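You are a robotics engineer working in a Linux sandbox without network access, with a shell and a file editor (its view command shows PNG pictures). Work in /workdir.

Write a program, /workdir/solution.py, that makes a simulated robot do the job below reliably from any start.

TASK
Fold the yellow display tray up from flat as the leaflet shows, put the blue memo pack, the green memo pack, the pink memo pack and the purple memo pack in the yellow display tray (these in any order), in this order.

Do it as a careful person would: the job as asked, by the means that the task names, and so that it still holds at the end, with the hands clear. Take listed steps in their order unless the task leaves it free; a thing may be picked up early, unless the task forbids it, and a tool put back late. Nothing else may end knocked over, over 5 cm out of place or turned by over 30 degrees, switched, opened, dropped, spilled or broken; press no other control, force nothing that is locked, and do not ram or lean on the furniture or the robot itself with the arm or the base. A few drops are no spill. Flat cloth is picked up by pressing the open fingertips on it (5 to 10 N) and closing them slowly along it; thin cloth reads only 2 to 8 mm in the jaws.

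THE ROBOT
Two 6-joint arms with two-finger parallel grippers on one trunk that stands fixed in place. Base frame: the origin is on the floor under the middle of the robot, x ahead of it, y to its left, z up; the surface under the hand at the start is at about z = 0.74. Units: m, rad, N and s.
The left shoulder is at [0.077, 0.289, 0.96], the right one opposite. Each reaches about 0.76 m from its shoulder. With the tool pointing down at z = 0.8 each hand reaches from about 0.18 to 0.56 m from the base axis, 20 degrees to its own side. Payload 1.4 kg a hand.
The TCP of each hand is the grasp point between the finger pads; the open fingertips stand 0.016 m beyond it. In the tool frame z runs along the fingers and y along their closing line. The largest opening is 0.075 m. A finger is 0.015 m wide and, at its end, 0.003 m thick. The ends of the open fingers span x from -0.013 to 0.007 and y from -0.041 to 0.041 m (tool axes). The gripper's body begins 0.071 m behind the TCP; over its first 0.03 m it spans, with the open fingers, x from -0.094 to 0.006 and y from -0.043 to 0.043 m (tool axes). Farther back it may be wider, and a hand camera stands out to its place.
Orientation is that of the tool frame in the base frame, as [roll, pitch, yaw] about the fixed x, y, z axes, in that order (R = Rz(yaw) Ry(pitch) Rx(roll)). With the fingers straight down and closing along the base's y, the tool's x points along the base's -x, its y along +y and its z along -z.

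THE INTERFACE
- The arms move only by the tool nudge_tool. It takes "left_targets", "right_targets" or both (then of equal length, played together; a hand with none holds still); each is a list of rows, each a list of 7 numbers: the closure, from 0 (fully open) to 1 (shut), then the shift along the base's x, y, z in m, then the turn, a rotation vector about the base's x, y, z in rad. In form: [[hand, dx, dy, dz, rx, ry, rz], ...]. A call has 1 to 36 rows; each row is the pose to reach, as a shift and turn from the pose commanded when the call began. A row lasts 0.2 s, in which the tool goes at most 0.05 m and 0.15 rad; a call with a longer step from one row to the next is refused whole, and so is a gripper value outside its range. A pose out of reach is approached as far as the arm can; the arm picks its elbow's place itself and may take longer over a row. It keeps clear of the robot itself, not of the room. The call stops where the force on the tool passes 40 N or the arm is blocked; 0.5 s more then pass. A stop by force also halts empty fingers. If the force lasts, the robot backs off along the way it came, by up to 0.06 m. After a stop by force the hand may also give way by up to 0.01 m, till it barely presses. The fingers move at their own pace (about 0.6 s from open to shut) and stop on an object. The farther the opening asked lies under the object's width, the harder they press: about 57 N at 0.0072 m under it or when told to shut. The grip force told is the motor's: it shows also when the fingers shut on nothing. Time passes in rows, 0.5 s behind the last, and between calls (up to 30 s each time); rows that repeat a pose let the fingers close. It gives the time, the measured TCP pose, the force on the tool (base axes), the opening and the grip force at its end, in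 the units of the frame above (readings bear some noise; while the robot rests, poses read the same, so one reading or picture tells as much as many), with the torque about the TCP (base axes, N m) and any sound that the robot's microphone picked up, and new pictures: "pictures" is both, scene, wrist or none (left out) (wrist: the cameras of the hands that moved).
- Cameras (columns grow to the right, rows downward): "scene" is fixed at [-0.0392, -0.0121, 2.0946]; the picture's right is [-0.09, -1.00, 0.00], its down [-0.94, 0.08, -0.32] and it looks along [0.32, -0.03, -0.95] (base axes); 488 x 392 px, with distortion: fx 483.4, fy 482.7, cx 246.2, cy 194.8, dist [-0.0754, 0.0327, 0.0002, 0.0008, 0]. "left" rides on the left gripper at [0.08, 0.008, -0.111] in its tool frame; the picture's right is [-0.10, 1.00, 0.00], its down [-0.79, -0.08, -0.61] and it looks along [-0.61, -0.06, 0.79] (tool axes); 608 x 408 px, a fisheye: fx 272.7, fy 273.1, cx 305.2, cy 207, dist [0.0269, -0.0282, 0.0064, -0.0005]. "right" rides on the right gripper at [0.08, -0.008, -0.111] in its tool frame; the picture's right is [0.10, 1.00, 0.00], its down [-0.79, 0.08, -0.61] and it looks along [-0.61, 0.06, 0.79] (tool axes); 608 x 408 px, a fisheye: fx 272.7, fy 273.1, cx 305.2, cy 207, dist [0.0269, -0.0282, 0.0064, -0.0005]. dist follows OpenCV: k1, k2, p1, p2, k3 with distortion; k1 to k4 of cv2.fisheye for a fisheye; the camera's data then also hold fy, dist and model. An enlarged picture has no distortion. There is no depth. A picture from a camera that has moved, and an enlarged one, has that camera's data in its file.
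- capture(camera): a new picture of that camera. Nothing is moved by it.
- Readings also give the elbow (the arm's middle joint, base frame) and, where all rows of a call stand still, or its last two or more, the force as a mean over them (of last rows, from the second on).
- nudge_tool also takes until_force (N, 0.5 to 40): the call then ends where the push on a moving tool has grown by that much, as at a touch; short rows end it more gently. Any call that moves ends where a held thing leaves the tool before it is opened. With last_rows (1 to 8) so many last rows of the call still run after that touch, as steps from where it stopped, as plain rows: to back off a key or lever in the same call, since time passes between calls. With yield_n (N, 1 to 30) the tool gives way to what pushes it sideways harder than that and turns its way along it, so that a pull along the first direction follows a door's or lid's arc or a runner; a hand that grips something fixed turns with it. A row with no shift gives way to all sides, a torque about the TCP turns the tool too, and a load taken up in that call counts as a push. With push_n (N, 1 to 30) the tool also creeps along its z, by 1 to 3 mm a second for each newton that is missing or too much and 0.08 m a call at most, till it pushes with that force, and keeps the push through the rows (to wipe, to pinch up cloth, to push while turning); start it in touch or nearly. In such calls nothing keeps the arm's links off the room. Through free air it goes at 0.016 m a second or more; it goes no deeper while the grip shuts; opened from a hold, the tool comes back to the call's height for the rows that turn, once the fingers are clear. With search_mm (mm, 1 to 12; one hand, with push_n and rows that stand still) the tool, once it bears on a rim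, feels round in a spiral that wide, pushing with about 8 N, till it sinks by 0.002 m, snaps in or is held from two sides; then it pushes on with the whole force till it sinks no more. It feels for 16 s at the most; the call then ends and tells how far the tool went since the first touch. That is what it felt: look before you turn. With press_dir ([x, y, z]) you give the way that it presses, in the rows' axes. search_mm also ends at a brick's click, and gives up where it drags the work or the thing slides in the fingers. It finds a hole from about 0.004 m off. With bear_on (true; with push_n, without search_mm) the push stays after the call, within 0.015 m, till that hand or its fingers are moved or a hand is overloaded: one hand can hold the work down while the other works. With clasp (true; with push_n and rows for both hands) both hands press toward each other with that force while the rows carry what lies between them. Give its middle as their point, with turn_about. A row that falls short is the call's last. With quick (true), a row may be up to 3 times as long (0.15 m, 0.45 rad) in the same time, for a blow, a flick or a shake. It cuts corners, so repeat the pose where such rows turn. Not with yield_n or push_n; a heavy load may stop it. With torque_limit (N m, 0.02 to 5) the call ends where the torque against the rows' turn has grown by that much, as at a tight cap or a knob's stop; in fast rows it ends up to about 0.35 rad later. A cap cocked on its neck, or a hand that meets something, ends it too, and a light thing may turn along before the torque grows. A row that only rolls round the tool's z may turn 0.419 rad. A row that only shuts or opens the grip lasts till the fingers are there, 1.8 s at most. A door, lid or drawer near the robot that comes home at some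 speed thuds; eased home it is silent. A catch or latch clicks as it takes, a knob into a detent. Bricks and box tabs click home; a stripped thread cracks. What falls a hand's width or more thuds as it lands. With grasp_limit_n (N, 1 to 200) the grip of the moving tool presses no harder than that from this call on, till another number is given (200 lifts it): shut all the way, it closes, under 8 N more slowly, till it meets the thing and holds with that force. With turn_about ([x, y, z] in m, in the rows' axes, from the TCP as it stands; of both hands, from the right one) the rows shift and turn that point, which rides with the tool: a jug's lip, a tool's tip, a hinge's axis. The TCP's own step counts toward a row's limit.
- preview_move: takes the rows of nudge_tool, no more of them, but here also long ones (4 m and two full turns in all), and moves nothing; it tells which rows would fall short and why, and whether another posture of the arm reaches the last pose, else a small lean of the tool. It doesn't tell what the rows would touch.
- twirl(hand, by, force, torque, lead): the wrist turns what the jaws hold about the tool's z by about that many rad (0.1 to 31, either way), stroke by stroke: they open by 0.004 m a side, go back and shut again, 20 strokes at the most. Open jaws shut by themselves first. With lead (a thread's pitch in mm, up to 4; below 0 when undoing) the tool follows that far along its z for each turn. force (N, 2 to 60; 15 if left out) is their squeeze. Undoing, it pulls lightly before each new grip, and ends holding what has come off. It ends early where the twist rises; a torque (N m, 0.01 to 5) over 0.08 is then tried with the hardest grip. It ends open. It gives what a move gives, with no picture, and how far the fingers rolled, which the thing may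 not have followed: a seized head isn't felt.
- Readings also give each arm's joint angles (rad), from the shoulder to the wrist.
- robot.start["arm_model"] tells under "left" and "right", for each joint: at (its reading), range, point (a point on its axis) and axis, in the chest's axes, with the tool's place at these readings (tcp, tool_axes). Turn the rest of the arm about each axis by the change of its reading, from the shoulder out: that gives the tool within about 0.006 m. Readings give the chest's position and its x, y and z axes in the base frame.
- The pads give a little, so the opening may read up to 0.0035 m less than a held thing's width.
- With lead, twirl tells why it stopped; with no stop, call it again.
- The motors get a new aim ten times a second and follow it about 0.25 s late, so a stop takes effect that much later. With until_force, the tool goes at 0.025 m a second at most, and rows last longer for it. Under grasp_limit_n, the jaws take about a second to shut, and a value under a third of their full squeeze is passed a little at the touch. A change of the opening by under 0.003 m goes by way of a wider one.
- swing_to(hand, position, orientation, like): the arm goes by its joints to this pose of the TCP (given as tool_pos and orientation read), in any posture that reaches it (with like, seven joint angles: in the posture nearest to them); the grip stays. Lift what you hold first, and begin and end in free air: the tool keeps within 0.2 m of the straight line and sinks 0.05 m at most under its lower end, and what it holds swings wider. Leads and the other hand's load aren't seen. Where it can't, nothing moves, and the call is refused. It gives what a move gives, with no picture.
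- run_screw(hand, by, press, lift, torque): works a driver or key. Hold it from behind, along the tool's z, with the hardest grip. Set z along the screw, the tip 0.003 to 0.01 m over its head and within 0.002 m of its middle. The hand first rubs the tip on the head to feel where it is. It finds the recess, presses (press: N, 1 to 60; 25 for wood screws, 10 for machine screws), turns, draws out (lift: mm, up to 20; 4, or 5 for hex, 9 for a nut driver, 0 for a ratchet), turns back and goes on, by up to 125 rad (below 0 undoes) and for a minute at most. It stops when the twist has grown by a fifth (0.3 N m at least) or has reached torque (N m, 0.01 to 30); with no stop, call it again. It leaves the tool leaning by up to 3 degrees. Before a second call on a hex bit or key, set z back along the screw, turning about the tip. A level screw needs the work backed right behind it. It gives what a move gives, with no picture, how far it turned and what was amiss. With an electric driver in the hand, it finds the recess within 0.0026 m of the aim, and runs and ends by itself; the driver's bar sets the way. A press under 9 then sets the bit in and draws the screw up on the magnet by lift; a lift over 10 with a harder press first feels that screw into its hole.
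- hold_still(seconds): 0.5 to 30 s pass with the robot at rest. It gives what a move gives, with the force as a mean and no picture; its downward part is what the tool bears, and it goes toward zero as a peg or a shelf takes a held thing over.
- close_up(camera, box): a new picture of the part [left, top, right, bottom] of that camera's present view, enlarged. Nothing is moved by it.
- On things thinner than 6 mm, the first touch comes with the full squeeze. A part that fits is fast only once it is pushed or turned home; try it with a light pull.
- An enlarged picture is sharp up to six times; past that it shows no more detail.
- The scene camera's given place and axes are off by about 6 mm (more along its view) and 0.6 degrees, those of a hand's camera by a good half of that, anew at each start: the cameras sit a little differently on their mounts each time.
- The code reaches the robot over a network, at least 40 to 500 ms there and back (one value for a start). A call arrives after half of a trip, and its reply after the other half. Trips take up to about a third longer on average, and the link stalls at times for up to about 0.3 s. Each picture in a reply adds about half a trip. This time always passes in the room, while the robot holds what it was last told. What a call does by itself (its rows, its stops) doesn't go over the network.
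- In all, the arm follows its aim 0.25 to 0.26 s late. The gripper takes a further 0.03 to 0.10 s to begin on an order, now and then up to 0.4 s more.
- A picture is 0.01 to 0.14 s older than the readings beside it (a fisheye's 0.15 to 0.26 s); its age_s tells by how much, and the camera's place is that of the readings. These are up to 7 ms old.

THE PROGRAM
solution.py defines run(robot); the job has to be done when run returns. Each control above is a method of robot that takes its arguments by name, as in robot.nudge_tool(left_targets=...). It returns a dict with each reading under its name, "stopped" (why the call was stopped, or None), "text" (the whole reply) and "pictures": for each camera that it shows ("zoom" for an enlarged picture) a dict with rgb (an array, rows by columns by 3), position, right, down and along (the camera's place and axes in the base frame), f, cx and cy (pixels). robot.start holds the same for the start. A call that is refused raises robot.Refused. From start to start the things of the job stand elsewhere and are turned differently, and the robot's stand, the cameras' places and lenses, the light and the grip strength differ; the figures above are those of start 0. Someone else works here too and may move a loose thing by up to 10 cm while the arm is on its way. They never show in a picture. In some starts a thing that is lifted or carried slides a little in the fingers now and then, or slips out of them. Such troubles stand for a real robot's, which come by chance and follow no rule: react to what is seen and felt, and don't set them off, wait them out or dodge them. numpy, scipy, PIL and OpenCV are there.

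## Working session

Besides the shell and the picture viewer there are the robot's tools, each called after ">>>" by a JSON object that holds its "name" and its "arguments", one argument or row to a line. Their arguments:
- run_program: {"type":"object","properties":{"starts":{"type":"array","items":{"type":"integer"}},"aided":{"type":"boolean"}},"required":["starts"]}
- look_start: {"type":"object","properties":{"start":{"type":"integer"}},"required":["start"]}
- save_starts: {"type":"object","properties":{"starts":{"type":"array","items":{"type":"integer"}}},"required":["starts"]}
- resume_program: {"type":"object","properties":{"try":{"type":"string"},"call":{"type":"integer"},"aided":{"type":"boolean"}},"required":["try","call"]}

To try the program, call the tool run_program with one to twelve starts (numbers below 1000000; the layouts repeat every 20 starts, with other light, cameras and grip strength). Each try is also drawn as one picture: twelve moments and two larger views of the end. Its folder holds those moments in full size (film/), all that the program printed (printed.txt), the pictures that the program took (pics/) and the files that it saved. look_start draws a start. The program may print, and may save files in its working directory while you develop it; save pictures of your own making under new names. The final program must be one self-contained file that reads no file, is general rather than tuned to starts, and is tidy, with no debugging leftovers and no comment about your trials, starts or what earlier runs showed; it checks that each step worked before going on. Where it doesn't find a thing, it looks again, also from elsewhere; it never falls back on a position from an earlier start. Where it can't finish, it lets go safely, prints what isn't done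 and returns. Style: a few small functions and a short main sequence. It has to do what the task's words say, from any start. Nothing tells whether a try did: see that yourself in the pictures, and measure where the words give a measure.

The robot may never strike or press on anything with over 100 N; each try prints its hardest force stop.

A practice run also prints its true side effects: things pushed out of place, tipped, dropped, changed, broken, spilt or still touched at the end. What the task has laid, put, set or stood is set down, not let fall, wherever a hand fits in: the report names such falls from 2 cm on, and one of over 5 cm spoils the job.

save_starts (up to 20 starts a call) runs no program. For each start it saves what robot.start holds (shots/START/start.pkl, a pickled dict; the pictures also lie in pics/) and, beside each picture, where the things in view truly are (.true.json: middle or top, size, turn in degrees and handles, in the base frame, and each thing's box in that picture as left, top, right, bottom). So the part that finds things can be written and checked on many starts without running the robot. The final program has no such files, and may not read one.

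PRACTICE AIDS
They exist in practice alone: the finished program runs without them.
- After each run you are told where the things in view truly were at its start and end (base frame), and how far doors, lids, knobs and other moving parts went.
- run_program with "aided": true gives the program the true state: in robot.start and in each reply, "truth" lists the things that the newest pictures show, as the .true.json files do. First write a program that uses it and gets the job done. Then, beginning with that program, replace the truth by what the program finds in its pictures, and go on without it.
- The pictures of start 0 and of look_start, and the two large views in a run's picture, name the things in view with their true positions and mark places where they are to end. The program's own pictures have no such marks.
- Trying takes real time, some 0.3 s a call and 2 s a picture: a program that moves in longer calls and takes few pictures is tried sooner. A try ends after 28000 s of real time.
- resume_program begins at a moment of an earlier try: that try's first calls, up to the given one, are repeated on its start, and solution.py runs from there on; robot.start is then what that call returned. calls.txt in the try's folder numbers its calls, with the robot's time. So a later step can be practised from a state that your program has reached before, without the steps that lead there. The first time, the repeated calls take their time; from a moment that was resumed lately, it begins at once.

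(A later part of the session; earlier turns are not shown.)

```bash
cd /workdir && cat src/6_packs.py
```

```text
# ---------------------------------------------------------------- the packs

PACK = mm(85, 56, 27)
BAND = 0.015
GRASP, CARRY = 8, 78        # heights of the fingertips
LOOKOUTS = [((290, -320, 250), 0, -3), ((410, -360, 250), 0, -20), ((460, -280, 240), 0, -35),
            ((350, -170, 220), 60, -5), ((380, -450, 250), -30, -15)]
COVERS = {'blue': lambda red, blue: (blue > 0.25) & (red < 0.38),
          'green': lambda red, blue: (blue < -0.18) & (red < 0.1),
          'pink': lambda red, blue: (blue > 0.12) & (red > 0.68 + 0.8 * blue),
          'purple': lambda red, blue: (blue > 0.22) & (red > 0.47) & (red < 0.5 + 0.8 * blue)}


def tints(view):
    """How much redder and how much bluer than the table each pixel is, as logarithms."""
    rgb = np.moveaxis(cv2.GaussianBlur(view.rgb, (0, 0), 0.8), 2, 0)
    logs = np.log((rgb[::2] + 3) / (rgb[1] + 3))
    return logs - np.median(logs[:, is_table(*rgb)], axis=1)[:, None, None]


def pack_outlines(view, frame, camera):
    """How a pack, its white band and the two ends of its cover appear, and its surroundings."""
    def face(start, end, z=PACK[2], margin=0):
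        side = PACK[1] / 2 + margin
        corners = np.array([(start, -side, z), (end, -side, z), (end, side, z), (start, side, z)])
        points = np.linspace(corners, np.roll(corners, -1, 0), 2, endpoint=False, axis=1).reshape(-1, 3)
        return np.float32(view.pixels(apply(frame, points), camera))

    def box(margin):
        return cv2.convexHull(np.vstack([face(-half - margin, half + margin, z, margin) for z in (0, PACK[2])]))

    half = PACK[0] / 2
    return box(0), face(-BAND, BAND), face(-half, -BAND), face(BAND, half), box(0.012)


def pack_in(view, colour):
    """How surely a view shows the pack of this colour (above 0 if it does), and the pack's frame."""
    red, blue = tints(view)
    cover, camera = np.float32(COVERS[colour](red, blue) & (view.rgb.max(2) > 30)), view.camera()
    ground = np.float32((red < 0.27) & (np.abs(blue) < 0.18) | (red > 0.3) & (blue < -0.45))
    others = sum(test(red, blue) for name, test in COVERS.items() if name != colour)
    solid = np.float32(0.4 + 0.6 * cover - 1.4 * (ground + others))

    def frame(state):
        middle = np.r_[state[:2], TABLE]
        return pose(middle + unit(camera[:3, 3] - middle) * state[3], rot(UP * state[2]))

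    def score(state):
        box, band, *ends, _ = pack_outlines(view, frame(state), camera)
        return (total(solid, [box]) + total(cover, ends) - total(cover, [band])) * (1 - (state[3] / 0.12) ** 2)

    def verdict(state):
        masks = [filled(cover.shape, [outline]) for outline in pack_outlines(view, frame(state), camera)]
        band, *ends = (cv2.mean(cover, mask)[0] for mask in masks[1:4])
        within, around = cv2.mean(ground, masks[0])[0], cv2.mean(ground, masks[4] - masks[0])[0]
        return (max(ends) > 0.4 and band < 0.3 and within < 0.16 and around > 0.55) * (sum(ends) + around), frame(state)

    _, _, sizes, middles = cv2.connectedComponentsWithStats(np.uint8(cover))
    found = [(0, None)]
    for blob in 1 + np.argsort(-sizes[1:, 4])[:3]:
        spot = view.spot(middles[blob], PACK[2])[:2]
        if sizes[blob, 4] > 30 and np.linalg.norm(spot) < 1:
            guesses = [np.r_[spot + 0.028 * np.array(cos_sin(turn)), np.radians(turn), 0] for turn in range(0, 360, 15)]
            found.append(verdict(climb(score, max(guesses, key=score), [0.008, 0.008, 0.2, 0.02])))
    return max(found, key=lambda pair: pair[0])


def find_packs(arms):
    """Looks over the table from several places. Gives the packs' frames by colour, and the views."""
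    views, best = [], dict.fromkeys(COVERS, (0, None))
    for place, yaw, lean in LOOKOUTS:
        move({arm: [above(arm.key), arm.at(BASE, place, yaw, (lean, 0))] for arm in arms}, 40)
        views += [View(arm) for arm in arms]
        for colour in COVERS:
            best[colour] = max([best[colour]] + [pack_in(view, colour) for view in views[-2:]], key=lambda p: p[0])
        if len(views) > 2 and all(sure > 2 for sure, _ in best.values()):
            break
    return {colour: frame for colour, (sure, frame) in best.items() if sure}, views


def arm_for(arms, frame):
    return min(arms, key=lambda arm: reach(arm, frame[:3, 3])[0])


def reach(arm, point):
    """Distance and bearing (degrees, inward) of a point from the arm's shoulder."""
    ahead, left = (point - arm.points[0])[:2]
    return np.hypot(ahead, left), np.degrees(np.arctan2(-arm.side * left, ahead))


def in_the_way(point, tray, margin=0):
    """Whether a pack here is where the blank will slide or where the hands will work on it."""
    def within(place, size):
        return (np.abs(apply(np.linalg.inv(on_table(*place)), point)[:2]) < mm(*size) + margin).all()

    return within(tray.home, (195, 330)) or any(within(at, (190, 275)) for at in np.linspace(tray.place, tray.home, 4))


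def in_tray(frame, tray):
    return (np.abs(apply(np.linalg.inv(tray.frame()), frame[:3, 3])[:2]) < mm(85, 95)).all()


def obstacles(tray, packs, colour):
    """Points of the tray and of the packs of the other colours."""
    outline = np.array([(a, b, 0) for a in np.linspace(-0.5, 0.5, 5) for b in (-0.5, 0, 0.5)]) * PACK
    rim = placed(panel_frames(tray.place, tray.angles.values())[RIM_PANEL], RIM)[::4]
    return np.vstack([rim] + [apply(frame, outline) for name, frame in packs.items() if name != colour])


def graspable(arm, tray, packs, colour):
    """Whether a hand that points straight down reaches a pack, however it is turned, and has room beside it."""
    frame = packs[colour]
    crowded = (np.abs(apply(np.linalg.inv(frame), obstacles(tray, packs, colour))[:, :2]) < mm(32, 52)).all(1).any()
    return frame[0, 3] > 0.295 and reach(arm, frame[:3, 3])[0] < 0.455 and not crowded


def free_spot(arm, tray, packs, colour, views):
    """The nearest bare and handy spot of the table to which a pack can slide without pushing anything."""
    start, things = np.r_[packs[colour][:2, 3], TABLE], obstacles(tray, packs, colour)
    ring = np.array([mm(*cos_sin(angle), 0) * radius for angle in range(0, 360, 20) for radius in (35, 70)])

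    def cost(spot):
        gaps = np.linalg.norm((np.linspace(start, spot, 12)[:, None] - things)[..., :2], axis=2).min(1)
        bare = np.any([is_table(*view.colours(view.pixels(spot + ring))) for view in views], axis=0)
        bare |= np.linalg.norm(spot + ring - start, axis=1) < 0.055
        crowding = np.maximum(0.06 - gaps, 0).sum() + max(0.085 - gaps[-1], 0)
        return np.linalg.norm(spot - start) + 6 * crowding + 3 * np.mean(~bare)

    grid = [np.array([x, arm.side * y, TABLE]) for x in np.arange(0.33, 0.5, 0.02) for y in np.arange(0.3, 0.56, 0.02)]
    return min((spot for spot in grid if reach(arm, spot)[0] < 0.425 and not in_the_way(spot, tray, 0.025)), key=cost)


def close_in(arm, packs, colour, key):
    """Brings the hand over a pack by key(frame, height), looking till the pack lies right under it."""
    for height in (110, 60, 60, 60):
        before = packs[colour]
        move({arm: [key(before, height)]})
        sure, frame = pack_in(View(arm), colour)
        expect(sure, f'the {colour} pack is not where it was')
        packs[colour] = frame
        if height < 100 and np.linalg.norm((frame - before)[:2, 3]) < 0.015:
            return frame
    raise Trouble(f'the {colour} pack does not keep still')


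def slide_pack(arm, packs, colour, spot):
    """Presses on a pack and slides it to a spot."""
    def key(frame, height, force=(0, 0, 0)):
        distance, bearing = reach(arm, frame[:3, 3])
        lean = np.interp(distance, [0.15, 0.3, 0.45, 0.68], [15, 0, 0, -45]) * np.array(cos_sin(bearing))
        key = arm.at(pose(frame[:3, 3]), (0, 0, height), min(80, bearing + 100), lean, 20)
        return key._replace(force=np.array(force))

    start = close_in(arm, packs, colour, key)
    path = [pose(point) for point in np.linspace(start[:3, 3], spot, 5)]
    force = 3 * unit(spot - start[:3, 3]) - 6 * UP
    move({arm: [key(start, 27), key(start, 27, -6 * UP)] + [key(frame, 27, force) for frame in path]}, 10)


def pick_pack(arm, packs, colour):
    """Takes a pack across its width and lifts it."""
    def key(frame, height, opening=WIDEST):
        turn, easy = np.degrees(np.arctan2(-arm.side * frame[1, 0], frame[0, 0])), reach(arm, frame[:3, 3])[1] + 15
        yaws.append(yaws[-1] + (turn - yaws[-1] + 90) % 180 - 90 if yaws else easy + (turn - easy + 90) % 180 - 90)
        return arm.at(pose(frame[:3, 3]), (0, 0, height), yaws[-1], (0, 0), opening)

    yaws = []
    move({arm: [above(arm.key), beside(arm, WIDEST)]}, 40)
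    frame = close_in(arm, packs, colour, key)
    move({arm: [key(frame, 40), key(frame, GRASP)]}, 8)
    expect(strides(arm.frame(), arm.key.frame, 0.011, 1) < 1, 'the fingers did not get round the pack')
    expect(50 < grip(arm, 0, 40) < 62, f'the {colour} pack is not between the fingers')
    arm.source = arm.key
    move({arm: [key(frame, CARRY, 0)]}, 12)
    expect(arm.width > 45, 'the pack slipped out')


def beside(arm, opening):
    """The key by way of which a hand goes between the tray and its side of the table."""
    return arm.at(BASE, (370, -260, CARRY + 10), 20, (0, 0), opening)


def free_corner(arm, tray, packs):
    """The corner of the tray with most room, rather at the arm's own end and at the back."""
    def room(corner):
        point = apply(tray.frame(), mm(corner[0], -arm.side * corner[1], 0))
        return min(0.068, *(np.linalg.norm((frame[:3, 3] - point)[:2]) for frame in packs.values()))

    return max([(41, -47), (-41, -47), (41, 53), (-41, 53)], key=room)


def lay_pack(arm, tray, corner):
    """Carries the held pack to a corner of the tray and sets it down there."""
    def key(height, opening=0, press=0):
        return arm.at(tray.frame(), (*corner, height), 90, (0, 0), opening, (0, 0, -press))

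    move({arm: [beside(arm, 0), key(CARRY)]}, 20)
    expect(arm.width > 45, 'the pack slipped out')
    look(arm, tray)
    move({arm: [key(CARRY), key(GRASP + 12), key(GRASP + THICK, press=5)]}, 8)
    arm.source = None
    move({arm: [key(GRASP + THICK), key(GRASP + THICK, 66)] + [key(GRASP + THICK, 66)] * 3 + [key(70, 66)]}, 10)
```

```bash
cd /workdir && cat dev.py exp.py show.sh c.sh sum.sh build.sh tfind.py off.py pics.py; ls runs | tail -8
```

```text
# ---- development only
import pickle, traceback
np.set_printoptions(precision=1,suppress=True,linewidth=220)
LOG=open('log.txt','w'); ST={'ang':{},'packs':{},'views':[]}; ARMS=[]
def say(*a): print(re.sub(r'(?<=\S) +',' ',re.sub(r'\.(?=[ \]])','',' '.join(map(str,a)))).replace('[ ','[').replace(' z0 t0',''),file=LOG,flush=True)
SG0={'front':-1,'back':1,'right':-1,'left':1}
def hname(n):
    w=n.split(); SG={k:v*ST['flip'] for k,v in SG0.items()}
    if w[-1]=='ear': return ('ear',SG[w[1]],SG[w[0]])
    if len(w)==2: return ('wall',SG[w[0]])
    return ('top' if w[2]=='top' else w[1],SG[w[0]])
def short(k): return {'wall':lambda:'fb'[k[1]>0]+'w','ear':lambda:'rl'[k[2]>0]+'fb'[k[1]>0]+'e'}.get(k[0],lambda:'rl'[k[1]>0]+k[0][0].upper())()
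def angs(d): return ' '.join(f'{short(k)}={d[k]:.0f}' for k in HINGES if k in d and abs(d[k])>1.5)
def note(r):
    ST['r']=r
    if 'truth' not in r: return
    num=0;T={t['name'][20:]:t for t in r['truth'] if t['name'].startswith('yellow')}
    for t in r['truth']:
        if 'pack' in t['name']: ST['packs'][t['name'].split()[0]]=t
    if '' in T and 'flip' not in ST: ST['flip']=-1 if T['']['yaw']>0 else 1
    for n,t in T.items():
        if 'now' in t: ST['ang'][hname(n)]=t['now']
    if '' in T:
        c=T[''];ST['c']=c; ST['place']=np.r_[c['centre'][:2],np.radians((c['yaw']+180)%180-90)]
def tstat(): return f"T{(ST['place']*[1e3,1e3,57.3]).round()} z{ST['c']['centre'][2]*1e3-741:.0f} t{ST['c']['tilt']} {angs(ST['ang'])}" if 'c' in ST else ''
def balls(a,q,width):
    T=np.eye(4);P=[];A=[]
    for p,ax,an in zip(a.points,a.axes,q-a.rest): P.append(apply(T,p));A.append(T[:3,:3]@ax);T=T@about(p,ax*an)
    T=T@a.tool; w=width/2
    B=[(0,s*(w+3),8,7) for s in(1,-1)]+[(-14,s*(w+4),-16,17) for s in(1,-1)]+[(x,s*(w+8),-52,18) for s in(1,-1) for x in(-8,-44,-80)]
    B+=[(x,y,-80,17) for x in(-6,-44,-82) for y in(-32,0,32)]+[(-82,0,-102,18)]+[(-44,0,z,31) for z in(-105,-135,-165,-185)]
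    B+=[(x,0,-125,10) for x in(5,30,55)]+[(92,0,-126,27)]
    B=np.array(B,float)/1e3; C=list(apply(T,B[:,:3])); r=list(B[:,3])
    w0=apply(T,mm(-44,0,-168)); out=A[4]*np.sign(A[4]@(P[4]-w0))
    C+=[w0+out*0.066,(P[3]+w0)/2+out*0.04,P[3]+A[3]*0.015,P[3]-A[3]*0.015]; r+=[0.036,0.033,0.036,0.036]
    d=P[3]-P[2]; up=unit(np.cross(d,A[3])); e=P[2]+up*0.058+d*0.057
    for f in np.linspace(0,0.85,6): C.append(e+(P[3]-e)*f); r.append(0.038)
    for f in np.linspace(0,1,6): C.append(P[1]+(P[2]-P[1])*f); r.append(0.042)
    return np.array(C),np.array(r)
def gap(a,b):
    D=np.linalg.norm(a[0][:,None]-b[0][None],axis=2)-a[1][:,None]-b[1][None]
    return round(D.min()*1e3),tuple(map(int,np.unravel_index(D.argmin(),D.shape)))
class Spy:
    def __init__(s,robot):
        s.robot=robot; s.start=dict(robot.start); s.Refused=robot.Refused; s.n=RESUME[0]; note(s.start); s.start['pictures']=dict(s.start.get('pictures',{}))
        if 'left_tool_pos' not in s.start: s.start={**robot.hold_still(seconds=.5),**s.start}; s.n+=1
        for c in('scene','left','right'):
            if c not in s.start['pictures']: r=robot.capture(camera=c); s.n+=1; note(r); s.start['pictures'].update(r['pictures'])
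    def __getattr__(s,name):
        def call(**kw):
            r=getattr(s.robot,name)(**kw); s.n+=1; ST['n']=s.n; note(r)
            extra=[l for l in r['text'].split('\n') if l and not l.startswith(('clock','left_','right_','chest','left joints','right joints','stops so far'))]
            if extra and name not in('capture','close_up'): say('  !!',s.n,name,extra)
            return r
        return call
def keep():
    t=ST.get('tray'); ST.setdefault('states',{})[ST.get('n')]=pickle.dumps(([{k:(tuple(v) if isinstance(v,Key) else v) for k,v in vars(a).items() if k in('offset','mount','hold','source','droop','key','way','commanded')} for a in ARMS],t and dict(vars(t))))
_init=Arm.__init__
def init(s,*a): _init(s,*a); ARMS.append(s)
Arm.__init__=init
_move=move
def move(plans,*a,**kw):
    paths=fill_in({m:[m.key]+k for m,k in plans.items()},25,.09); q={m:m.joints for m in ARMS}; w={m:m.width for m in ARMS}; worst=body=(999,); lim=(9,)
    for i in range(len(next(iter(paths.values())))):
        for m,p in paths.items():
            q[m],ok=m.inverse(p[i].frame,q[m]); w[m]=p[i].opening; d=np.minimum(q[m]-m.limits[:,0],m.limits[:,1]-q[m]); lim=min(lim,(float(d.min().round(2)) if ok else -1,m.name,int(d.argmin())+1,i))
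            C,r=(b[:-12] for b in balls(m,q[m],w[m])); g=np.linalg.norm(np.maximum(np.abs(C-[-.83,0,.84])-[1,.43,.025],0),axis=1)-r; body=min(body,(round(g.min()*1e3),m.name,int(g.argmin()),i))
        worst=min(worst,gap(*[balls(m,q[m],w[m]) for m in ARMS])+(i,))
    who=[f.name+':'+str(f.lineno) for f in traceback.extract_stack()[:-1] if f.name not in('grip','work')][-1]
    brace=traceback.extract_stack()[-2].name=='work'
    if worst[0]<15: say('  GAP',who,worst)
    if body[0]<-4: say('  GAP BODY',who,body)
    if lim[0]<0.08: say('  LIMIT',who,lim)
    ST['plan']=q
    try: _move(plans,*a,**kw)
    finally:
        keep()
        W=on_table(*ST['tray'].place) if 'tray' in ST else np.eye(4); r=ST['r']
        say(ST.get('n'),who,*[f"{m.name[0].upper()}{(apply(np.linalg.inv(W)@m.frame(),mm(2,0,16))*1e3).round()} e{(change(plans[m][-1].frame,m.frame())[:3]*1e3@W[:3,:3]).round()} F{(np.array(r[m.name+'_contact_force'])@W[:3,:3]).round()} w{m.width:.1f}" for m in list(plans)[:1 if brace else 2]],tstat())
_vinit=View.__init__
def vinit(s,arm):
    _vinit(s,arm); s.n=ST['n']; t=ST.get('tray')
    ST['views'].append(dict(n=s.n,name=arm.name,reply={k:v for k,v in ST['r'].items() if k!='pictures'},lens={k:v for k,v in s.lens.items() if k!='rgb'},offset=arm.offset.copy(),mount=arm.mount.copy(),tplace=ST.get('place'),tang=dict(ST['ang']),place=t and t.place.copy(),ang=t and dict(t.angles),who=[f.name for f in traceback.extract_stack()[-5:-1]],png=cv2.imencode('.png',np.asarray(s.lens['rgb']))[1]))
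View.__init__=vinit
_tinit=Tray.__init__
def tinit(s,*a): _tinit(s,*a); ST['tray']=s
Tray.__init__=tinit
_fit=Tray.fit
def fit(s,views,*a,**kw):
    if 'fake' in ST: return np.zeros(200)
    rel=lambda:apply(np.linalg.inv(s.frame())@views[0].arm.frame(),mm(0,0,16))*1e3
    b=rel(); e=_fit(s,views,*a,**kw); keep()
    say('   fit',[v.n for v in views],views[0].arm.name[0],len(e),(np.abs(e)<1).sum(),'d',rel()-b,(s.place*[1e3,1e3,57.3]).round(),angs(s.angles),'off',np.degrees(views[0].arm.offset),*(['dr',(views[0].arm.droop*1e3).round()] if len(views)>1 else []))
    return e
Tray.fit=fit
def zoom(robot,P,half=55):
    if 'fake' in ST: return
    p=robot.start['pictures']['scene']; c=(P-p['position'])@np.array([p['right'],p['down'],p['along']]).T; x,y=c[:2]/c[2]*p['f']+[p['cx'],p['cy']]
    robot.close_up(camera='scene',box=[int(x-half),int(y-half*.8),int(x+half),int(y+half*.8)])
def devrun(f):
    def run(robot):
        try: f(Spy(robot))
        except Exception: say(traceback.format_exc()); print('EXC')
        finally:
            if 'fake' not in ST: pickle.dump(({k:v for k,v in robot.start.items() if k!='pictures'},ST['views']),open('views.pkl','wb')); pickle.dump(ST.get('states'),open('states.pkl','wb'))
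    return run
def snap(arm): View(arm)
def setup(robot,mounts=((1.5,-1.9,1.6),(-2,6.4,-2.9))):
    L,R=Arm(robot,LEFT),Arm(robot,RIGHT); L.other,R.other=R,L; tray=Tray(); tray.place=ST['place']; tray.angles.update(ST['ang']); L.mount,R.mount=mm(*mounts)
    if RESUME[1]:
        A,t=pickle.loads(RESUME[1]); vars(tray).update(t)
        for a,d in zip((L,R),A): vars(a).update({k:Key(*v) if isinstance(v,tuple) else v for k,v in d.items()})
    return L,R,tray
_ensure=ensure
def ensure(job,arms,tray,step,*d,**kw):
    def s(*a):
        try: r=step(*a)
        except Exception as e: say('## TROUBLE',step.__name__,repr(e)); raise
        say('##',step.__name__,d,'done' if r else 'went',ST['n']); return r
    _ensure(job,arms,tray,s,*d,**kw)
_pack_in=pack_in
def pk(c,F):
    t=ST['packs'].get(c); return f"{c[:2]}{(F[:3,3]*1e3-[0,0,740]).round()}{np.degrees(np.arctan2(F[1,0],F[0,0]))%180:.0f}"+(f" T{(np.array(t['centre'])*1e3-[0,0,754]).round()}{(t['yaw']+90)%180:.0f}" if t else '')
def pack_in(v,c):
    q,F=_pack_in(v,c)
    if traceback.extract_stack()[-2].name=='close_in': say('   pack',v.n,round(q,2),q and pk(c,F))
    return q,F
_fp=find_packs
def find_packs(arms):
    p,v=_fp(arms); say('   packs',len(v),*[pk(c,F) for c,F in p.items()]); return p,v
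D=$(ls -d runs/${2}* | tail -1); [ -n "$2" -a -d "runs/$2" ] && D=runs/$2; awk -v n=${1:-0} '($1+0>=n){p=1} p' $D/log.txt | grep -v '^    \|^  File\|^Traceback'
sed 's/T\[[^]]*\]//; s/[fb]w=[-0-9]* //g; s/[rl][fb]e=[-0-9]* *//g; s/ (the readings.*//' | cut -c1-140
# sum.sh N : stage summary of the last N runs
for D in $(ls -d runs/* | tail -${1:-1}); do echo -n "== ${D#runs/}: "; grep '^##\|!!\|Error\|GAP' $D/log.txt | grep -v 'GAP BODY bend\| done ' | sed "s/ nudge_tool//; s/; the commanded pose.*//; s/ (the readings.*//; s/^ *//; s/## //; s/ () went//; s/ (\(.*\),) went/\1/; s/heard: //; s/stopped in row /r/; s/ hand): the force on the tool passed its limit at/)/; s/ hand): the held thing left the tool/) left/; s/TROUBLE [a-z_]* Trouble/T/; s/\['click, click'\]/cc/; s/_[a-z]*//; s/!! //" | cut -c1-150 | tr '\n' ';'; echo; done
# sh build.sh | final | RUN CALL (embeds the program state of that moment for resume_program)
if [ "$1" = final ]; then cat src/*.py > solution.py; else (cat src/*.py dev.py exp.py; [ -n "$1" ] && cat try.py; echo 'run=devrun(run)'
if [ -n "$1" ]; then python3 -c "
import pickle,glob
S=pickle.load(open(sorted(glob.glob('runs/$1*'))[0]+'/states.pkl','rb')); print('RESUME=',($2,S[max(n for n in S if n<=$2)]))"; else echo 'RESUME=(0,None)'; fi) > solution.py; fi
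# tfind.py runglob : redo Tray.find on logged surveys, print the bad ones
RESUME=(0,None)
exec(open('off.py').read())
from multiprocessing import Pool
Tray.fit=_fit
def one(d):
    V=logged(d[5:]); out=[]; S=[v for v in V.values() if 'survey' in v.w['who']]
    for a,b in zip(S[::2],S[1::2]):
        t=Tray(); t.place,t.angles=a.w['place'],dict(a.w['ang'])
        if len(sys.argv)>2: t.place=t.place+np.random.default_rng(a.n).normal(size=3)*[.04,.04,.15]
        for v in(a,b): v.arm.offset=v.w['offset']
        t.find([a,b]); T=b.w['tang']; e={k:t.angles[k]-T.get(k,0) for k in HINGES}
        bad={short(k):(round(t.angles[k]),round(T.get(k,0))) for k in e if abs(e[k])>(5 if k[0] in('wall','outer') else 12)}; dp=(t.place-b.w['tplace'])*[1e3,1e3,57.3]
        out.append((d[5:],a.n,bad,dp,[e['wall',-1],e['wall',1]]))
    return out
if __name__=='__main__':
    R=sum(Pool(8).map(one,[d for g in sys.argv[1].split(',') for d in sorted(glob.glob('runs/'+g+'*'))]),[])
    for d,n,bad,dp,_ in R:
        if bad or np.abs(dp/[22,15,4]).max()>1: print(d,n,bad,dp)
    print(len(R),'wall rms',np.sqrt(np.mean(np.square([r[4] for r in R]),0)))
import sys,json,pickle,os
os.system('cat src/*.py dev.py > v/lib.py'); os.chdir('v'); exec(compile(open('lib.py').read(),'v/lib.py','exec')); os.chdir('..')
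class Still:
    def __init__(s,n): s.start=pickle.load(open(f'shots/{n}/start.pkl','rb'))
def two(n=0):
    r=Still(n); return Arm(r,LEFT),Arm(r,RIGHT)
def solve(a,k):
    q=a.joints
    for s in(.25,.5,.75,1): q,ok=a.inverse(between(a.frame(),k.frame,s),q)
    return q,(np.minimum(q-a.limits[:,0],a.limits[:,1]-q).min() if ok else -1)
def pair(L,kl,R,kr):
    (a,ma),(b,mb)=solve(L,kl),solve(R,kr); return gap(balls(L,a,kl.opening),balls(R,b,kr.opening))[0],round(float(ma),2),round(float(mb),2)
import glob
def logged(run):
    d=sorted(glob.glob('runs/'+(run if run!='-' else '')+('' if 'start' in run else '*')))[-1]; st,V=pickle.load(open(d+'/views.pkl','rb')); n=int(d.split('start')[1])
    r=Still(n%20); arms={a.name:a for a in(Arm(r,LEFT),Arm(r,RIGHT))}; out={}
    for w in V:
        v=View.__new__(View); a=v.arm=arms[w['name']]; v.lens=w['lens']; v.rgb=cv2.imdecode(w['png'],1).astype(np.float32); v.n=w['n']; v.w=w
        v.joints=solve(a,Key(camera_frame(v.lens)@np.linalg.inv(a.camera),0,0))[0]; v.in_tool=pose(w['mount'])@a.camera; out[v.n]=v
    return out
def shot(n):
    r=Still(n); out=[]
    T={}
    for c in('scene','left','right'):
        for t in json.load(open(f'shots/{n}/pics/000_{c}.true.json'))['things']: T[t['name']]=t
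    for a in(Arm(r,LEFT),Arm(r,RIGHT)):
        r.capture=lambda camera:r.start; v=View.__new__(View); _vinit(v,a); v.n=0; out.append(v)
    return out,T
"pics.py run cols scale n..  : montage of logged wrist views by call number"
import sys,pickle,glob,cv2,numpy as np
from PIL import Image
d=sorted(glob.glob('runs/'+(sys.argv[1] if sys.argv[1]!='-' else '')+('' if 'start' in sys.argv[1] else '*')))[-1]; st,V=pickle.load(open(d+'/views.pkl','rb')); cols=int(sys.argv[2]); s=float(sys.argv[3]); T=[]
for a in sys.argv[4:]:
    lo,hi=(a.split('-')*2)[:2]
    for v in V:
        if int(lo)<=v['n']<=int(hi):
            im=cv2.resize(cv2.imdecode(v['png'],1),None,fx=s,fy=s,interpolation=cv2.INTER_AREA); cv2.putText(im,f"{v['n']}{v['name'][0]}",(2,14),0,0.5,(255,60,60),1); T.append(im)
T+=[T[0]*0]*(-len(T)%cols)
Image.fromarray(np.vstack([np.hstack(T[i:i+cols]) for i in range(0,len(T),cols)])).save('v/a.png')
057_start4
058_start4
059_start24
059_start26
059_start29
059_start33
059_start37
059_start38
```

```bash
cd /workdir && sh show.sh 0 059_start33 | sh c.sh | cut -c1-190 | wc; ls runs/059_start33; ls runs/059_start33/pics | wc -l
```

```text
    331    6375   29388
calls.txt
film
film.png
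log.txt
pics
printed.txt
solution.py
states.pkl
views.pkl
328
```

```bash
cd /workdir && sh show.sh 0 059_start33 | grep -n '##\|fit \[[0-9]*, ' | cut -c1-200 | head -70
```

```text
2:   fit [2, 3] l 477 475 d [-7.9 1.1 10.2] [346 -97 -4] off [0.1 -1.2 -0.9 -0 1.8 0 ] dr [-1 -1 -1 -0 1 0]
3:   fit [2, 3] l 475 474 d [-0.5 -0.2 0.5] [347 -97 -4] off [0 -1.2 -1 0 2 0.1] dr [-1 -1 -1 -0 1 0]
6:## blank_found () done 5
15:## walls_up () went 16
19:   fit [20, 21] l 425 423 d [1.7 -1.4 0.1] [347 -98 -4] off [-0.1 -1.2 -1.1 0 1.7 0.3] dr [-1 -1 -3 -2 -2 0]
20:   fit [20, 21] l 425 422 d [0.2 0 0.1] [347 -98 -4] off [-0.1 -1.2 -1.1 0.1 1.7 0.4] dr [-1 -1 -3 -2 -2 0]
29:## walls_up () went 32
33:   fit [36, 37] l 428 426 d [-0.4 -0.1 0.1] [348 -97 -4] off [-0.2 -1.2 -1.1 0.1 1.7 0.4] dr [-1 -3 -3 -2 -3 0]
34:   fit [36, 37] l 428 426 d [0 -0 0] [348 -97 -4] off [-0.2 -1.2 -1.1 0.1 1.7 0.5] dr [-1 -3 -3 -2 -3 0]
43:## walls_up () went 48
47:   fit [52, 53] l 430 427 d [0.5 -2.7 -0.3] [348 -98 -3] off [-0.1 -1.1 -1.1 0.1 1.7 0.4] dr [-1 -4 -3 -2 -3 -1]
48:   fit [52, 53] l 430 427 d [0 -0 0] [348 -98 -3] off [-0.1 -1.2 -1.1 0.1 1.7 0.4] dr [-1 -4 -3 -2 -3 -1]
59:## walls_up () went 66
63:   fit [70, 71] l 498 494 d [-0.9 0.5 0.3] [362 -18 -1] off [-0.1 -1.1 -1 -0 1.8 0.3] dr [-1 -2 -3 -2 -5 1]
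64:   fit [70, 71] l 497 492 d [0.1 -0 0 ] [362 -18 -1] off [-0.1 -1.1 -1 -0 1.8 0.3] dr [-1 -2 -3 -2 -5 1]
78:## TROUBLE walls_up Trouble('the ear is not between the fingers')
83:   fit [92, 93] r 503 498 d [1.3 2 -0.1] [367 -23 -3] off [0.3 -0.2 0 -1.7 1 -0.1] dr [0 -0 -11 7 -2 0]
84:   fit [92, 93] r 503 498 d [0.4 0.1 -0.2] [366 -23 -3] off [0.3 -0.2 0 -1.6 1 -0 ] dr [0 -0 -11 7 -2 0]
95:## walls_up () went 106
99:   fit [110, 111] r 496 492 d [-0.5 -1.1 -0.7] [364 1 0] off [0.2 -0.2 0 -1.7 1 -0.1] dr [1 5 -24 20 -9 1]
100:   fit [110, 111] r 496 492 d [-0.2 -0 0.1] [364 1 0] off [0.2 -0.2 0 -1.8 1 -0.1] dr [1 5 -24 20 -9 1]
140:## TROUBLE walls_up Trouble('the ear slipped')
144:   fit [157, 158] l 451 371 d [7.2 0.2 -3.6] [364 -1 3] fw=80 rfe=-3 lfe=-2 off [0 -0.6 -0.4 0.1 0.3 0.8] dr [3 2 -12 2 -1 1]
145:   fit [157, 158] l 455 385 d [1.6 -0.2 0.7] [360 -1 3] fw=81 rfe=-3 lfe=-2 off [0.1 -0.6 -0.6 0.7 0.1 0.9] dr [3 2 -12 2 -1 1]
179:## walls_up () went 194
183:   fit [198, 199] l 460 388 d [2 -0 -0.2] [343 -15 9] fw=79 rfe=-3 lfe=-2 rbe=-10 lbe=-10 off [0.2 -0.8 -0.6 0.3 0.8 0.5] dr [-0 -0 -18 21 -3 0]
184:   fit [198, 199] l 460 392 d [0.7 0 0.3] [343 -15 9] fw=79 rfe=-3 lfe=-2 rbe=-9 lbe=-9 off [0.1 -0.8 -0.7 0.5 0.8 0.7] dr [-0 -0 -18 21 -3 0]
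195:## walls_up () went 212
199:   fit [216, 217] l 437 369 d [-1.5 -3.2 3.7] [357 3 2] fw=81 rfe=-3 lfe=-2 rbe=-5 lbe=-7 off [0.1 -0.4 -0.3 0.8 -0.3 0.6] dr [-2 -3 -9 11 8 2]
200:   fit [216, 217] l 438 378 d [-0.8 -0.2 1.3] [357 3 2] fw=80 rfe=-3 lfe=-2 rbe=-4 lbe=-7 off [0.2 -0.5 -0.4 1.1 -0.2 0.5] dr [-2 -3 -9 11 8 2]
206:## TROUBLE walls_up Trouble('the tray is not where it was')
210:   fit [229, 230] r 448 372 d [4.4 -0.1 -2.3] [365 4 3] fw=79 rfe=-3 lfe=-2 rbe=-9 lbe=-7 off [0.9 -0.6 -0.2 -0 1.4 -0.3] dr [6 8 -36 40 -15 4]
211:   fit [229, 230] r 449 373 d [0.4 -0.3 -0.7] [364 4 3] fw=79 rfe=-3 lfe=-2 rbe=-9 lbe=-7 off [0.9 -0.6 -0.2 -0.1 1.3 -0.3] dr [6 8 -36 40 -15 4]
217:## TROUBLE walls_up Trouble('the tray is not where it was')
221:   fit [242, 243] l 441 355 d [2.7 1 -2.7] [363 6 3] fw=80 rfe=-3 lfe=-2 rbe=-9 lbe=-6 off [-0.2 -0.5 -0.3 0.6 0.1 1.3] dr [-3 -5 -5 10 11 -1]
222:   fit [242, 243] l 442 365 d [1.1 0.2 0.1] [362 6 3] fw=80 rfe=-2 lfe=-2 rbe=-9 lbe=-6 off [-0.2 -0.5 -0.4 0.8 -0.1 1.5] dr [-3 -5 -5 10 11 -1]
228:## TROUBLE walls_up Trouble('the tray is not where it was')
232:   fit [255, 256] r 437 381 d [3.9 0 2.5] [366 6 4] fw=80 lfe=-2 rbe=-9 lbe=-7 off [0.8 -0.4 0 -1.1 0.8 -1 ] dr [3 8 -40 41 -20 3]
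233:   fit [255, 256] r 436 375 d [1.2 0 -0.6] [364 6 4] fw=81 lfe=-2 rbe=-9 lbe=-7 off [0.9 -0.3 0 -0.9 0.8 -0.9] dr [3 8 -40 41 -20 3]
244:## walls_up () went 269
248:   fit [273, 274] r 405 341 d [0.1 -0.6 13.8] [353 3 1] fw=84 lfe=-2 rbe=-8 lbe=-8 off [0.5 -0.1 -0.2 0.9 0.2 0.2] dr [5 10 -47 50 -18 2]
249:   fit [273, 274] r 408 348 d [-1 0.4 1.9] [355 3 1] fw=83 lfe=-2 rbe=-8 lbe=-7 off [0.6 -0.3 -0.3 1 0.5 0.2] dr [5 10 -47 50 -18 2]
263:## TROUBLE walls_up Trouble('the ear is not between the fingers')
267:   fit [294, 295] l 414 357 d [2.6 -0.9 -3 ] [355 1 -2] fw=81 lfe=-2 rbe=-9 lbe=-7 off [0 -0.5 -0.1 1 -0.3 1.1] dr [-3 -6 -5 10 14 0]
268:   fit [294, 295] l 412 355 d [0.7 0.1 -0.2] [353 1 -2] fw=82 lfe=-2 rbe=-10 lbe=-7 off [0.1 -0.4 -0.1 1.1 -0.4 1.2] dr [-3 -6 -5 10 14 0]
274:## TROUBLE walls_up Trouble('the tray is not where it was')
278:   fit [307, 308] r 421 371 d [4 2.3 4.3] [363 0 -0] fw=81 lfe=-2 rbe=-17 lbe=-8 off [0.6 -0.4 -0.4 -0.1 1 -1 ] dr [4 11 -44 43 -19 2]
279:   fit [307, 308] r 419 371 d [0.7 0.1 -0.3] [362 0 -0] fw=82 lfe=-2 rbe=-17 lbe=-7 off [0.6 -0.4 -0.4 -0 1 -0.9] dr [4 11 -44 43 -19 2]
285:## TROUBLE walls_up Trouble('the tray is not where it was')
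289:   fit [320, 321] l 405 330 d [2 0.5 -0.8] [361 2 -1] fw=80 lfe=-2 rbe=-17 off [0 -0.6 -0.2 0.6 0.3 1.4] dr [-3 -6 -4 10 13 0]
290:   fit [320, 321] l 408 333 d [1.3 0 0.6] [358 3 -1] fw=81 lfe=-2 rbe=-17 off [0 -0.7 -0.3 1.1 0.1 1.5] dr [-3 -6 -4 10 13 0]
296:## TROUBLE walls_up Trouble('the tray is not where it was')
300:   fit [333, 334] r 415 337 d [3 2.6 6 ] [365 3 1] fw=79 rbe=-21 off [0.9 -0.5 -0.5 -0.5 0.9 -1.5] dr [4 10 -41 42 -20 3]
301:   fit [333, 334] r 414 338 d [0.7 0.4 0.3] [363 3 1] fw=79 rbe=-19 off [1 -0.5 -0.5 -0.3 1 -1.3] dr [4 10 -41 42 -20 3]
307:## TROUBLE walls_up Trouble('the tray is not where it was')
311:   fit [346, 347] l 410 331 d [2.3 0.6 -0.6] [363 4 -0] fw=79 rbe=-19 off [-0.1 -0.7 -0.4 1 0.5 1.7] dr [-3 -6 -6 12 13 1]
312:   fit [346, 347] l 409 328 d [1.3 0.1 0.2] [361 4 -0] fw=79 rbe=-18 off [-0.1 -0.7 -0.4 1.4 0.3 1.9] dr [-3 -6 -6 12 13 1]
318:## TROUBLE walls_up Trouble('the tray is not where it was')
322:   fit [359, 360] r 420 350 d [1.7 1.1 5.1] [363 3 1] fw=79 rbe=-20 off [1.1 -0.5 -0.5 -0.3 1 -1.2] dr [4 8 -38 40 -20 2]
323:   fit [359, 360] r 421 353 d [0.5 0.2 0.3] [361 4 1] fw=79 rbe=-20 off [1.3 -0.5 -0.6 -0.1 1 -1.1] dr [4 8 -38 40 -20 2]
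329:## TROUBLE walls_up Trouble('the tray is not where it was')
```

View /workdir/runs/059_start33/film.png

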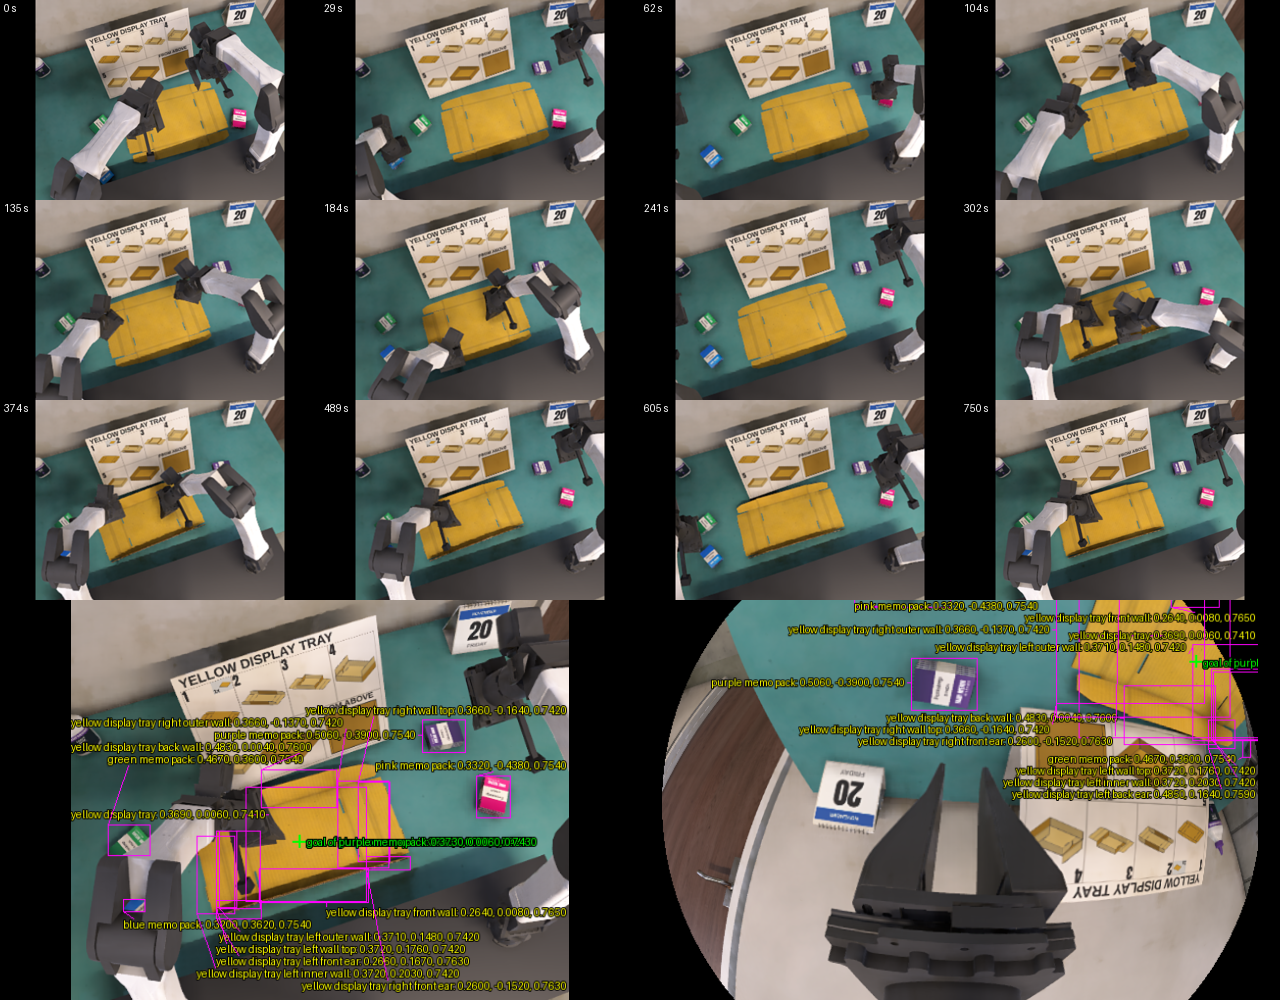

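```bash
cd /workdir && python3 pics.py 059_start33 2 1 198 199 216 217; sh show.sh 0 059_start33 | sed -n '64,80p;125,185p' | cut -c1-170
```

```text
   fit [70, 71] l 497 492 d [0.1 -0 0 ] [362 -18 -1] off [-0.1 -1.1 -1 -0 1.8 0.3] dr [-1 -2 -3 -2 -5 1]
72 find_packs:837 L[-77 338 250] e[1 1 -0] F[-0 -0 -3] w0.0 R[-66 -303 252] e[1 0 2] F[4 -0 1] w0.0 T[355 -15 -1] z1 t0 
75 find_packs:837 L[41 377 250] e[-0 -2 -0] F[-4 -1 -1] w0.0 R[55 -341 250] e[1 1 0] F[-4 2 -3] w0.0 T[355 -15 -1] z1 t0 
   packs 4 bl[326 367 -1]27 T[320 362 0]27 gr[484 364 -7]116 T[467 360 0]117 pi[331 -441 1]144 T[332 -438 0]146 pu[519 -394 -15]81 T[506 -390 0]83
78 hold_floor:590 R[-1 -45 40] e[-1 -0 -0] F[1 -1 3] w0.0 T[355 -15 -1] z1 t0 
   fit [79] r 165 165 d [5.2 -5.6 -2.1] [360 -15 -1] off [0 -0.2 0.1 -2 1.9 -0.3]
80 hold_floor:592 R[-3 -51 -1] e[-3 -6 -4] F[1 -2 25] w0.0 T[355 -15 -1] 
81 lift_wall:610 L[-125 186 35] e[-2 1 -0] F[1 0 2] w58.0 T[355 -15 -1] 
   fit [82] l 195 191 d [-2.6 7.4 2 ] [364 -22 -1] off [-0.2 -1.6 -1.1 0.4 1.8 0.4]
83 lift_wall:612 L[-121 183 13] e[2 -2 1] F[-1 2 1] w58.0 T[355 -15 -1] 
   fit [84] l 188 185 d [-0.6 1.3 0.6] [364 -23 -1] off [-0.2 -1.7 -1.1 0.6 1.8 0.4]
85 lift_wall:614 L[-121 184 9] e[2 -1 11] F[-4 -1 28] w57.7 T[355 -15 -1] 
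86 lift_wall:615 L[-116 185 9] e[7 -1 11] F[-6 -0 30] w45.0 T[355 -15 -1] 
87 lift_wall:616 L[-116 185 8] e[6 -0 10] F[-6 0 29] w45.0 T[355 -15 -1] 
## TROUBLE walls_up Trouble('the ear is not between the fingers')
  !! 88 nudge_tool ['stopped in row 2 (left hand): the force on the tool passed its limit at 40 N (the readings are from after the stop); the commanded pose is now the me
89 let_go:562 R[-2 -31 8] e[3 11 8] F[-1 -0 7] w20.0 L[-102 184 11] e[14 -1 3] F[2 -1 10] w64.7 T[358 -16 -2] 
139 crank:630 R[-56 -42 42] e[7 -1 -0] F[-9 -5 -1] w73.3 T[363 1 3] fw=88
140 crank:630 R[-50 -42 40] e[-3 -2 0] F[-10 -3 4] w73.3 T[363 1 3] fw=96
141 crank:630 R[-43 -41 37] e[-2 -1 0] F[-10 -2 6] w73.3 T[363 1 3] fw=108
142 crank:630 R[-34 -41 33] e[0 -0 1] F[-8 -3 7] w73.1 T[363 1 3] fw=126
143 bend_wall:656 R[-49 -39 31] e[-10 1 -4] F[2 3 -2] w73.1 T[363 1 3] fw=104 rfe=-2 lfe=-2
144 bend_wall:658 R[-70 -37 104] e[8 3 3] F[1 -0 -3] w72.8 T[363 1 3] fw=78 rfe=-2 lfe=-2
145 lift_wall:610 R[132 -183 37] e[8 2 2] F[-0 0 1] w57.7 T[363 1 3] fw=78 rfe=-2 lfe=-2
   fit [146] r 211 199 d [-13 0.1 -1.5] [373 -2 2] fw=79 rfe=-4 lfe=-12 off [0.3 -0.2 0.1 -1.7 0.9 -0 ]
147 lift_wall:612 R[129 -182 14] e[5 2 2] F[-6 -2 1] w57.7 T[363 1 3] fw=78 rfe=-2 lfe=-2
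   fit [148] r 184 180 d [0.6 -3.2 -0.2] [372 -1 2] fw=80 rfe=-3 lfe=-7 off [0.1 -0.2 0.1 -1.7 0.9 -0 ]
149 lift_wall:614 R[127 -184 -1] e[3 1 1] F[2 0 10] w57.7 T[363 1 3] fw=78 rfe=-2 lfe=-2
150 lift_wall:615 R[123 -184 -2] e[-1 1 0] F[-3 -2 10] w36.7 T[364 1 3] fw=78 rfe=-2 lfe=-2
151 lift_wall:616 R[124 -184 -0] e[0 1 2] F[4 1 4] w36.7 T[364 1 3] fw=78 rfe=-2 lfe=-2
  !! 152 nudge_tool ['stopped in row 21 (right hand): the held thing left the tool; the commanded pose is now the measured one']
153 lift_wall:617 R[117 -182 23] e[4 3 2] F[2 0 2] w0.0 T[366 0 4] fw=77 rfe=-2 lfe=-2 bw=17
## TROUBLE walls_up Trouble('the ear slipped')
154 let_go:562 L[5 38 17] e[3 -6 9] F[3 -1 1] w20.0 R[112 -184 16] e[-4 -2 -7] F[-1 -1 -1] w20.0 T[367 4 4] fw=77 rfe=-2 lfe=-2 bw=17
155 let_go:563 L[6 47 83] e[4 2 -4] F[-1 -1 -2] w20.0 R[118 -181 89] e[2 1 -2] F[2 -0 -3] w20.0 T[367 5 4] fw=77 rfe=-2 lfe=-2 bw=17
156 survey:542 L[-34 173 169] e[2 0 -1] F[4 -1 -0] w0.0 R[52 -167 175] e[0 4 5] F[-5 -2 -2] w0.0 T[367 5 4] fw=77 rfe=-2 lfe=-2 bw=17
   fit [157, 158] l 451 371 d [7.2 0.2 -3.6] [364 -1 3] fw=80 rfe=-3 lfe=-2 off [0 -0.6 -0.4 0.1 0.3 0.8] dr [3 2 -12 2 -1 1]
   fit [157, 158] l 455 385 d [1.6 -0.2 0.7] [360 -1 3] fw=81 rfe=-3 lfe=-2 off [0.1 -0.6 -0.6 0.7 0.1 0.9] dr [3 2 -12 2 -1 1]
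159 find_packs:837 L[-49 328 248] e[1 3 -2] F[0 -1 -2] w0.0 R[-88 -312 256] e[1 2 6] F[4 -1 1] w0.0 T[367 5 4] fw=77 rfe=-2 lfe=-2 bw=17
162 find_packs:837 L[72 358 248] e[0 0 -2] F[-5 -1 -2] w0.0 R[29 -357 254] e[1 4 4] F[-4 2 -2] w0.0 T[367 5 4] fw=77 rfe=-2 lfe=-2 bw=17
   packs 4 bl[314 353 0]26 T[320 362 0]27 gr[473 346 -10]117 T[467 360 0]117 pi[315 -436 -1]145 T[332 -438 0]146 pu[500 -385 -18]81 T[506 -390 0]83
165 hold_floor:590 R[0 -44 43] e[0 1 3] F[-0 -0 1] w0.0 T[367 5 4] fw=77 rfe=-2 lfe=-2 bw=17
   fit [166] r 158 104 d [1.1 -10.6 -0.4] [358 7 4] fw=77 rfe=-3 lfe=-2 off [0.5 0.3 0.4 0.1 1.1 0.6]
167 hold_floor:592 R[-3 -53 -4] e[-3 -7 -7] F[3 -2 23] w0.0 T[367 5 4] fw=77 rfe=-2 lfe=-2 bw=17
168 lift_wall:610 L[122 185 30] e[-1 -0 -5] F[-0 1 2] w58.5 T[367 5 4] fw=77 rfe=-2 lfe=-2 bw=17
   fit [169] l 201 175 d [-6.5 8.2 2.1] [367 2 3] fw=76 rfe=-3 lfe=-2 off [0.2 -0.9 -0.6 0.1 1.1 -0 ]
170 lift_wall:612 L[124 183 11] e[0 -2 -1] F[-4 1 1] w58.5 T[367 5 4] fw=77 rfe=-2 lfe=-2 bw=17
   fit [171] l 130 110 d [0 1.8 2.4] [369 1 3] fw=76 rfe=-3 lfe=-2 off [0.3 -1.1 -0.7 -0.2 1.6 -0.2]
172 lift_wall:614 L[123 186 11] e[-1 1 13] F[2 0 18] w58.5 T[367 5 4] fw=77 rfe=-2 lfe=-2 bw=17
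173 lift_wall:615 L[125 186 8] e[2 1 10] F[-4 2 14] w36.9 T[367 5 4] fw=77 rfe=-2 lfe=-2 bw=17
174 lift_wall:616 L[124 184 8] e[1 -1 10] F[2 -1 18] w36.9 T[367 5 4] fw=77 rfe=-2 lfe=-2 bw=17
175 lift_wall:617 L[119 183 22] e[6 -2 -0] F[3 -2 3] w36.9 T[367 5 4] fw=77 rfe=-2 lfe=-2 bw=78 lbe=-3
176 lift_wall:619 L[121 183 28] e[8 -2 5] F[4 0 -3] w49.7 T[367 5 4] z1 t0 fw=77 rfe=-2 lfe=-2 bw=41
177 lift_wall:620 L[106 183 55] e[1 -1 -1] F[-5 1 1] w49.9 T[367 6 4] fw=77 rfe=-2 lfe=-2 bw=37
178 bend_wall:650 L[113 40 39] e[-5 -0 -2] F[-0 -0 3] w72.8 T[367 6 4] fw=77 rfe=-2 lfe=-2 bw=37
   fit [179] l 102 99 d [-1.3 2.1 -3.4] [367 1 3] fw=76 rfe=-3 lfe=-2 bw=33 off [0.2 -0.9 -0.5 0.5 1.9 0 ]
180 bend_wall:653 L[102 41 16] e[-0 1 0] F[8 -3 -3] w73.1 T[367 6 4] fw=77 rfe=-2 lfe=-2 bw=44
181 crank:630 L[86 41 27] e[-8 1 2] F[8 -1 -4] w73.1 T[367 6 4] fw=77 rfe=-2 lfe=-2 bw=64
182 crank:630 L[72 42 32] e[-7 1 -6] F[10 -3 -5] w73.3 T[367 6 4] fw=77 rfe=-2 lfe=-2 bw=84
  !! 183 nudge_tool ['stopped in row 4 (right hand): the force on the tool passed its limit at 40 N (the readings are from after the stop); the commanded pose is now the 
184 crank:630 L[57 48 37] e[-6 7 -5] F[1 3 -1] w73.1 T[343 -1 10] fw=77 rfe=-2 lfe=-2 bw=66
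185 crank:630 L[53 46 39] e[5 6 -1] F[9 0 0] w73.1 T[343 -1 10] fw=77 rfe=-2 lfe=-2 bw=73
186 crank:630 L[48 45 38] e[6 4 -0] F[8 1 1] w73.3 T[343 -1 10] fw=77 rfe=-2 lfe=-2 bw=78
187 crank:630 L[41 43 34] e[2 3 -1] F[9 0 0] w73.3 T[343 -1 10] fw=77 rfe=-2 lfe=-2 bw=85
188 crank:630 L[42 43 32] e[9 3 1] F[7 -0 3] w73.3 T[343 -1 10] fw=77 rfe=-2 lfe=-2 bw=86
189 crank:630 L[40 43 32] e[8 2 2] F[7 2 4] w73.3 T[343 -1 10] fw=77 rfe=-2 lfe=-2 bw=87
190 crank:630 L[39 43 31] e[7 3 2] F[9 1 6] w73.3 T[343 -1 10] fw=77 rfe=-2 lfe=-2 bw=88
191 crank:630 L[38 43 31] e[6 3 2] F[8 3 6] w73.3 T[343 -1 10] fw=77 rfe=-2 lfe=-2 bw=88
192 crank:630 L[38 43 31] e[5 3 1] F[8 2 6] w73.3 T[343 -1 10] fw=77 rfe=-2 lfe=-2 bw=89
193 bend_wall:656 L[49 41 27] e[10 0 -8] F[-1 1 -2] w73.1 T[342 -1 10] fw=77 rfe=-2 lfe=-2 bw=81
194 bend_wall:658 L[77 35 103] e[0 -5 1] F[-1 -0 -2] w72.8 T[342 -1 10] fw=77 rfe=-2 lfe=-2 bw=51
## walls_up () went 194
195 let_go:562 L[79 28 113] e[2 -6 10] F[-2 1 -2] w72.8 R[-6 -40 5] e[4 7 8] F[-3 2 7] w19.5 T[346 -4 10] fw=77 rfe=-2 lfe=-2 bw=51
196 let_go:563 L[80 29 112] e[2 -5 10] F[1 -1 -0] w72.8 R[-11 -56 77] e[-2 -8 -9] F[-0 1 -4] w20.0 T[346 -10 10] fw=77 rfe=-2 lfe=-2 bw=51
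197 survey:542 L[-27 164 173] e[1 -6 3] F[4 -2 0] w0.0 R[55 -180 164] e[1 -6 -6] F[4 2 0] w0.0 T[346 -10 10] fw=77 rfe=-2 lfe=-2 bw=51
   fit [198, 199] l 460 388 d [2 -0 -0.2] [343 -15 9] fw=79 rfe=-3 lfe=-2 rbe=-10 lbe=-10 off [0.2 -0.8 -0.6 0.3 0.8 0.5] dr [-0 -0 -18 21 -3 0]
   fit [198, 199] l 460 392 d [0.7 0 0.3] [343 -15 9] fw=79 rfe=-3 lfe=-2 rbe=-9 lbe=-9 off [0.1 -0.8 -0.7 0.5 0.8 0.7] dr [-0 -0 -18 21 -3 0]
200 find_packs:837 L[1 335 253] e[-1 -4 3] F[0 -1 -3] w0.0 R[-102 -300 245] e[-1 -6 -5] F[3 0 1] w0.0 T[346 -10 10] fw=77 rfe=-2 lfe=-2 bw=51
```

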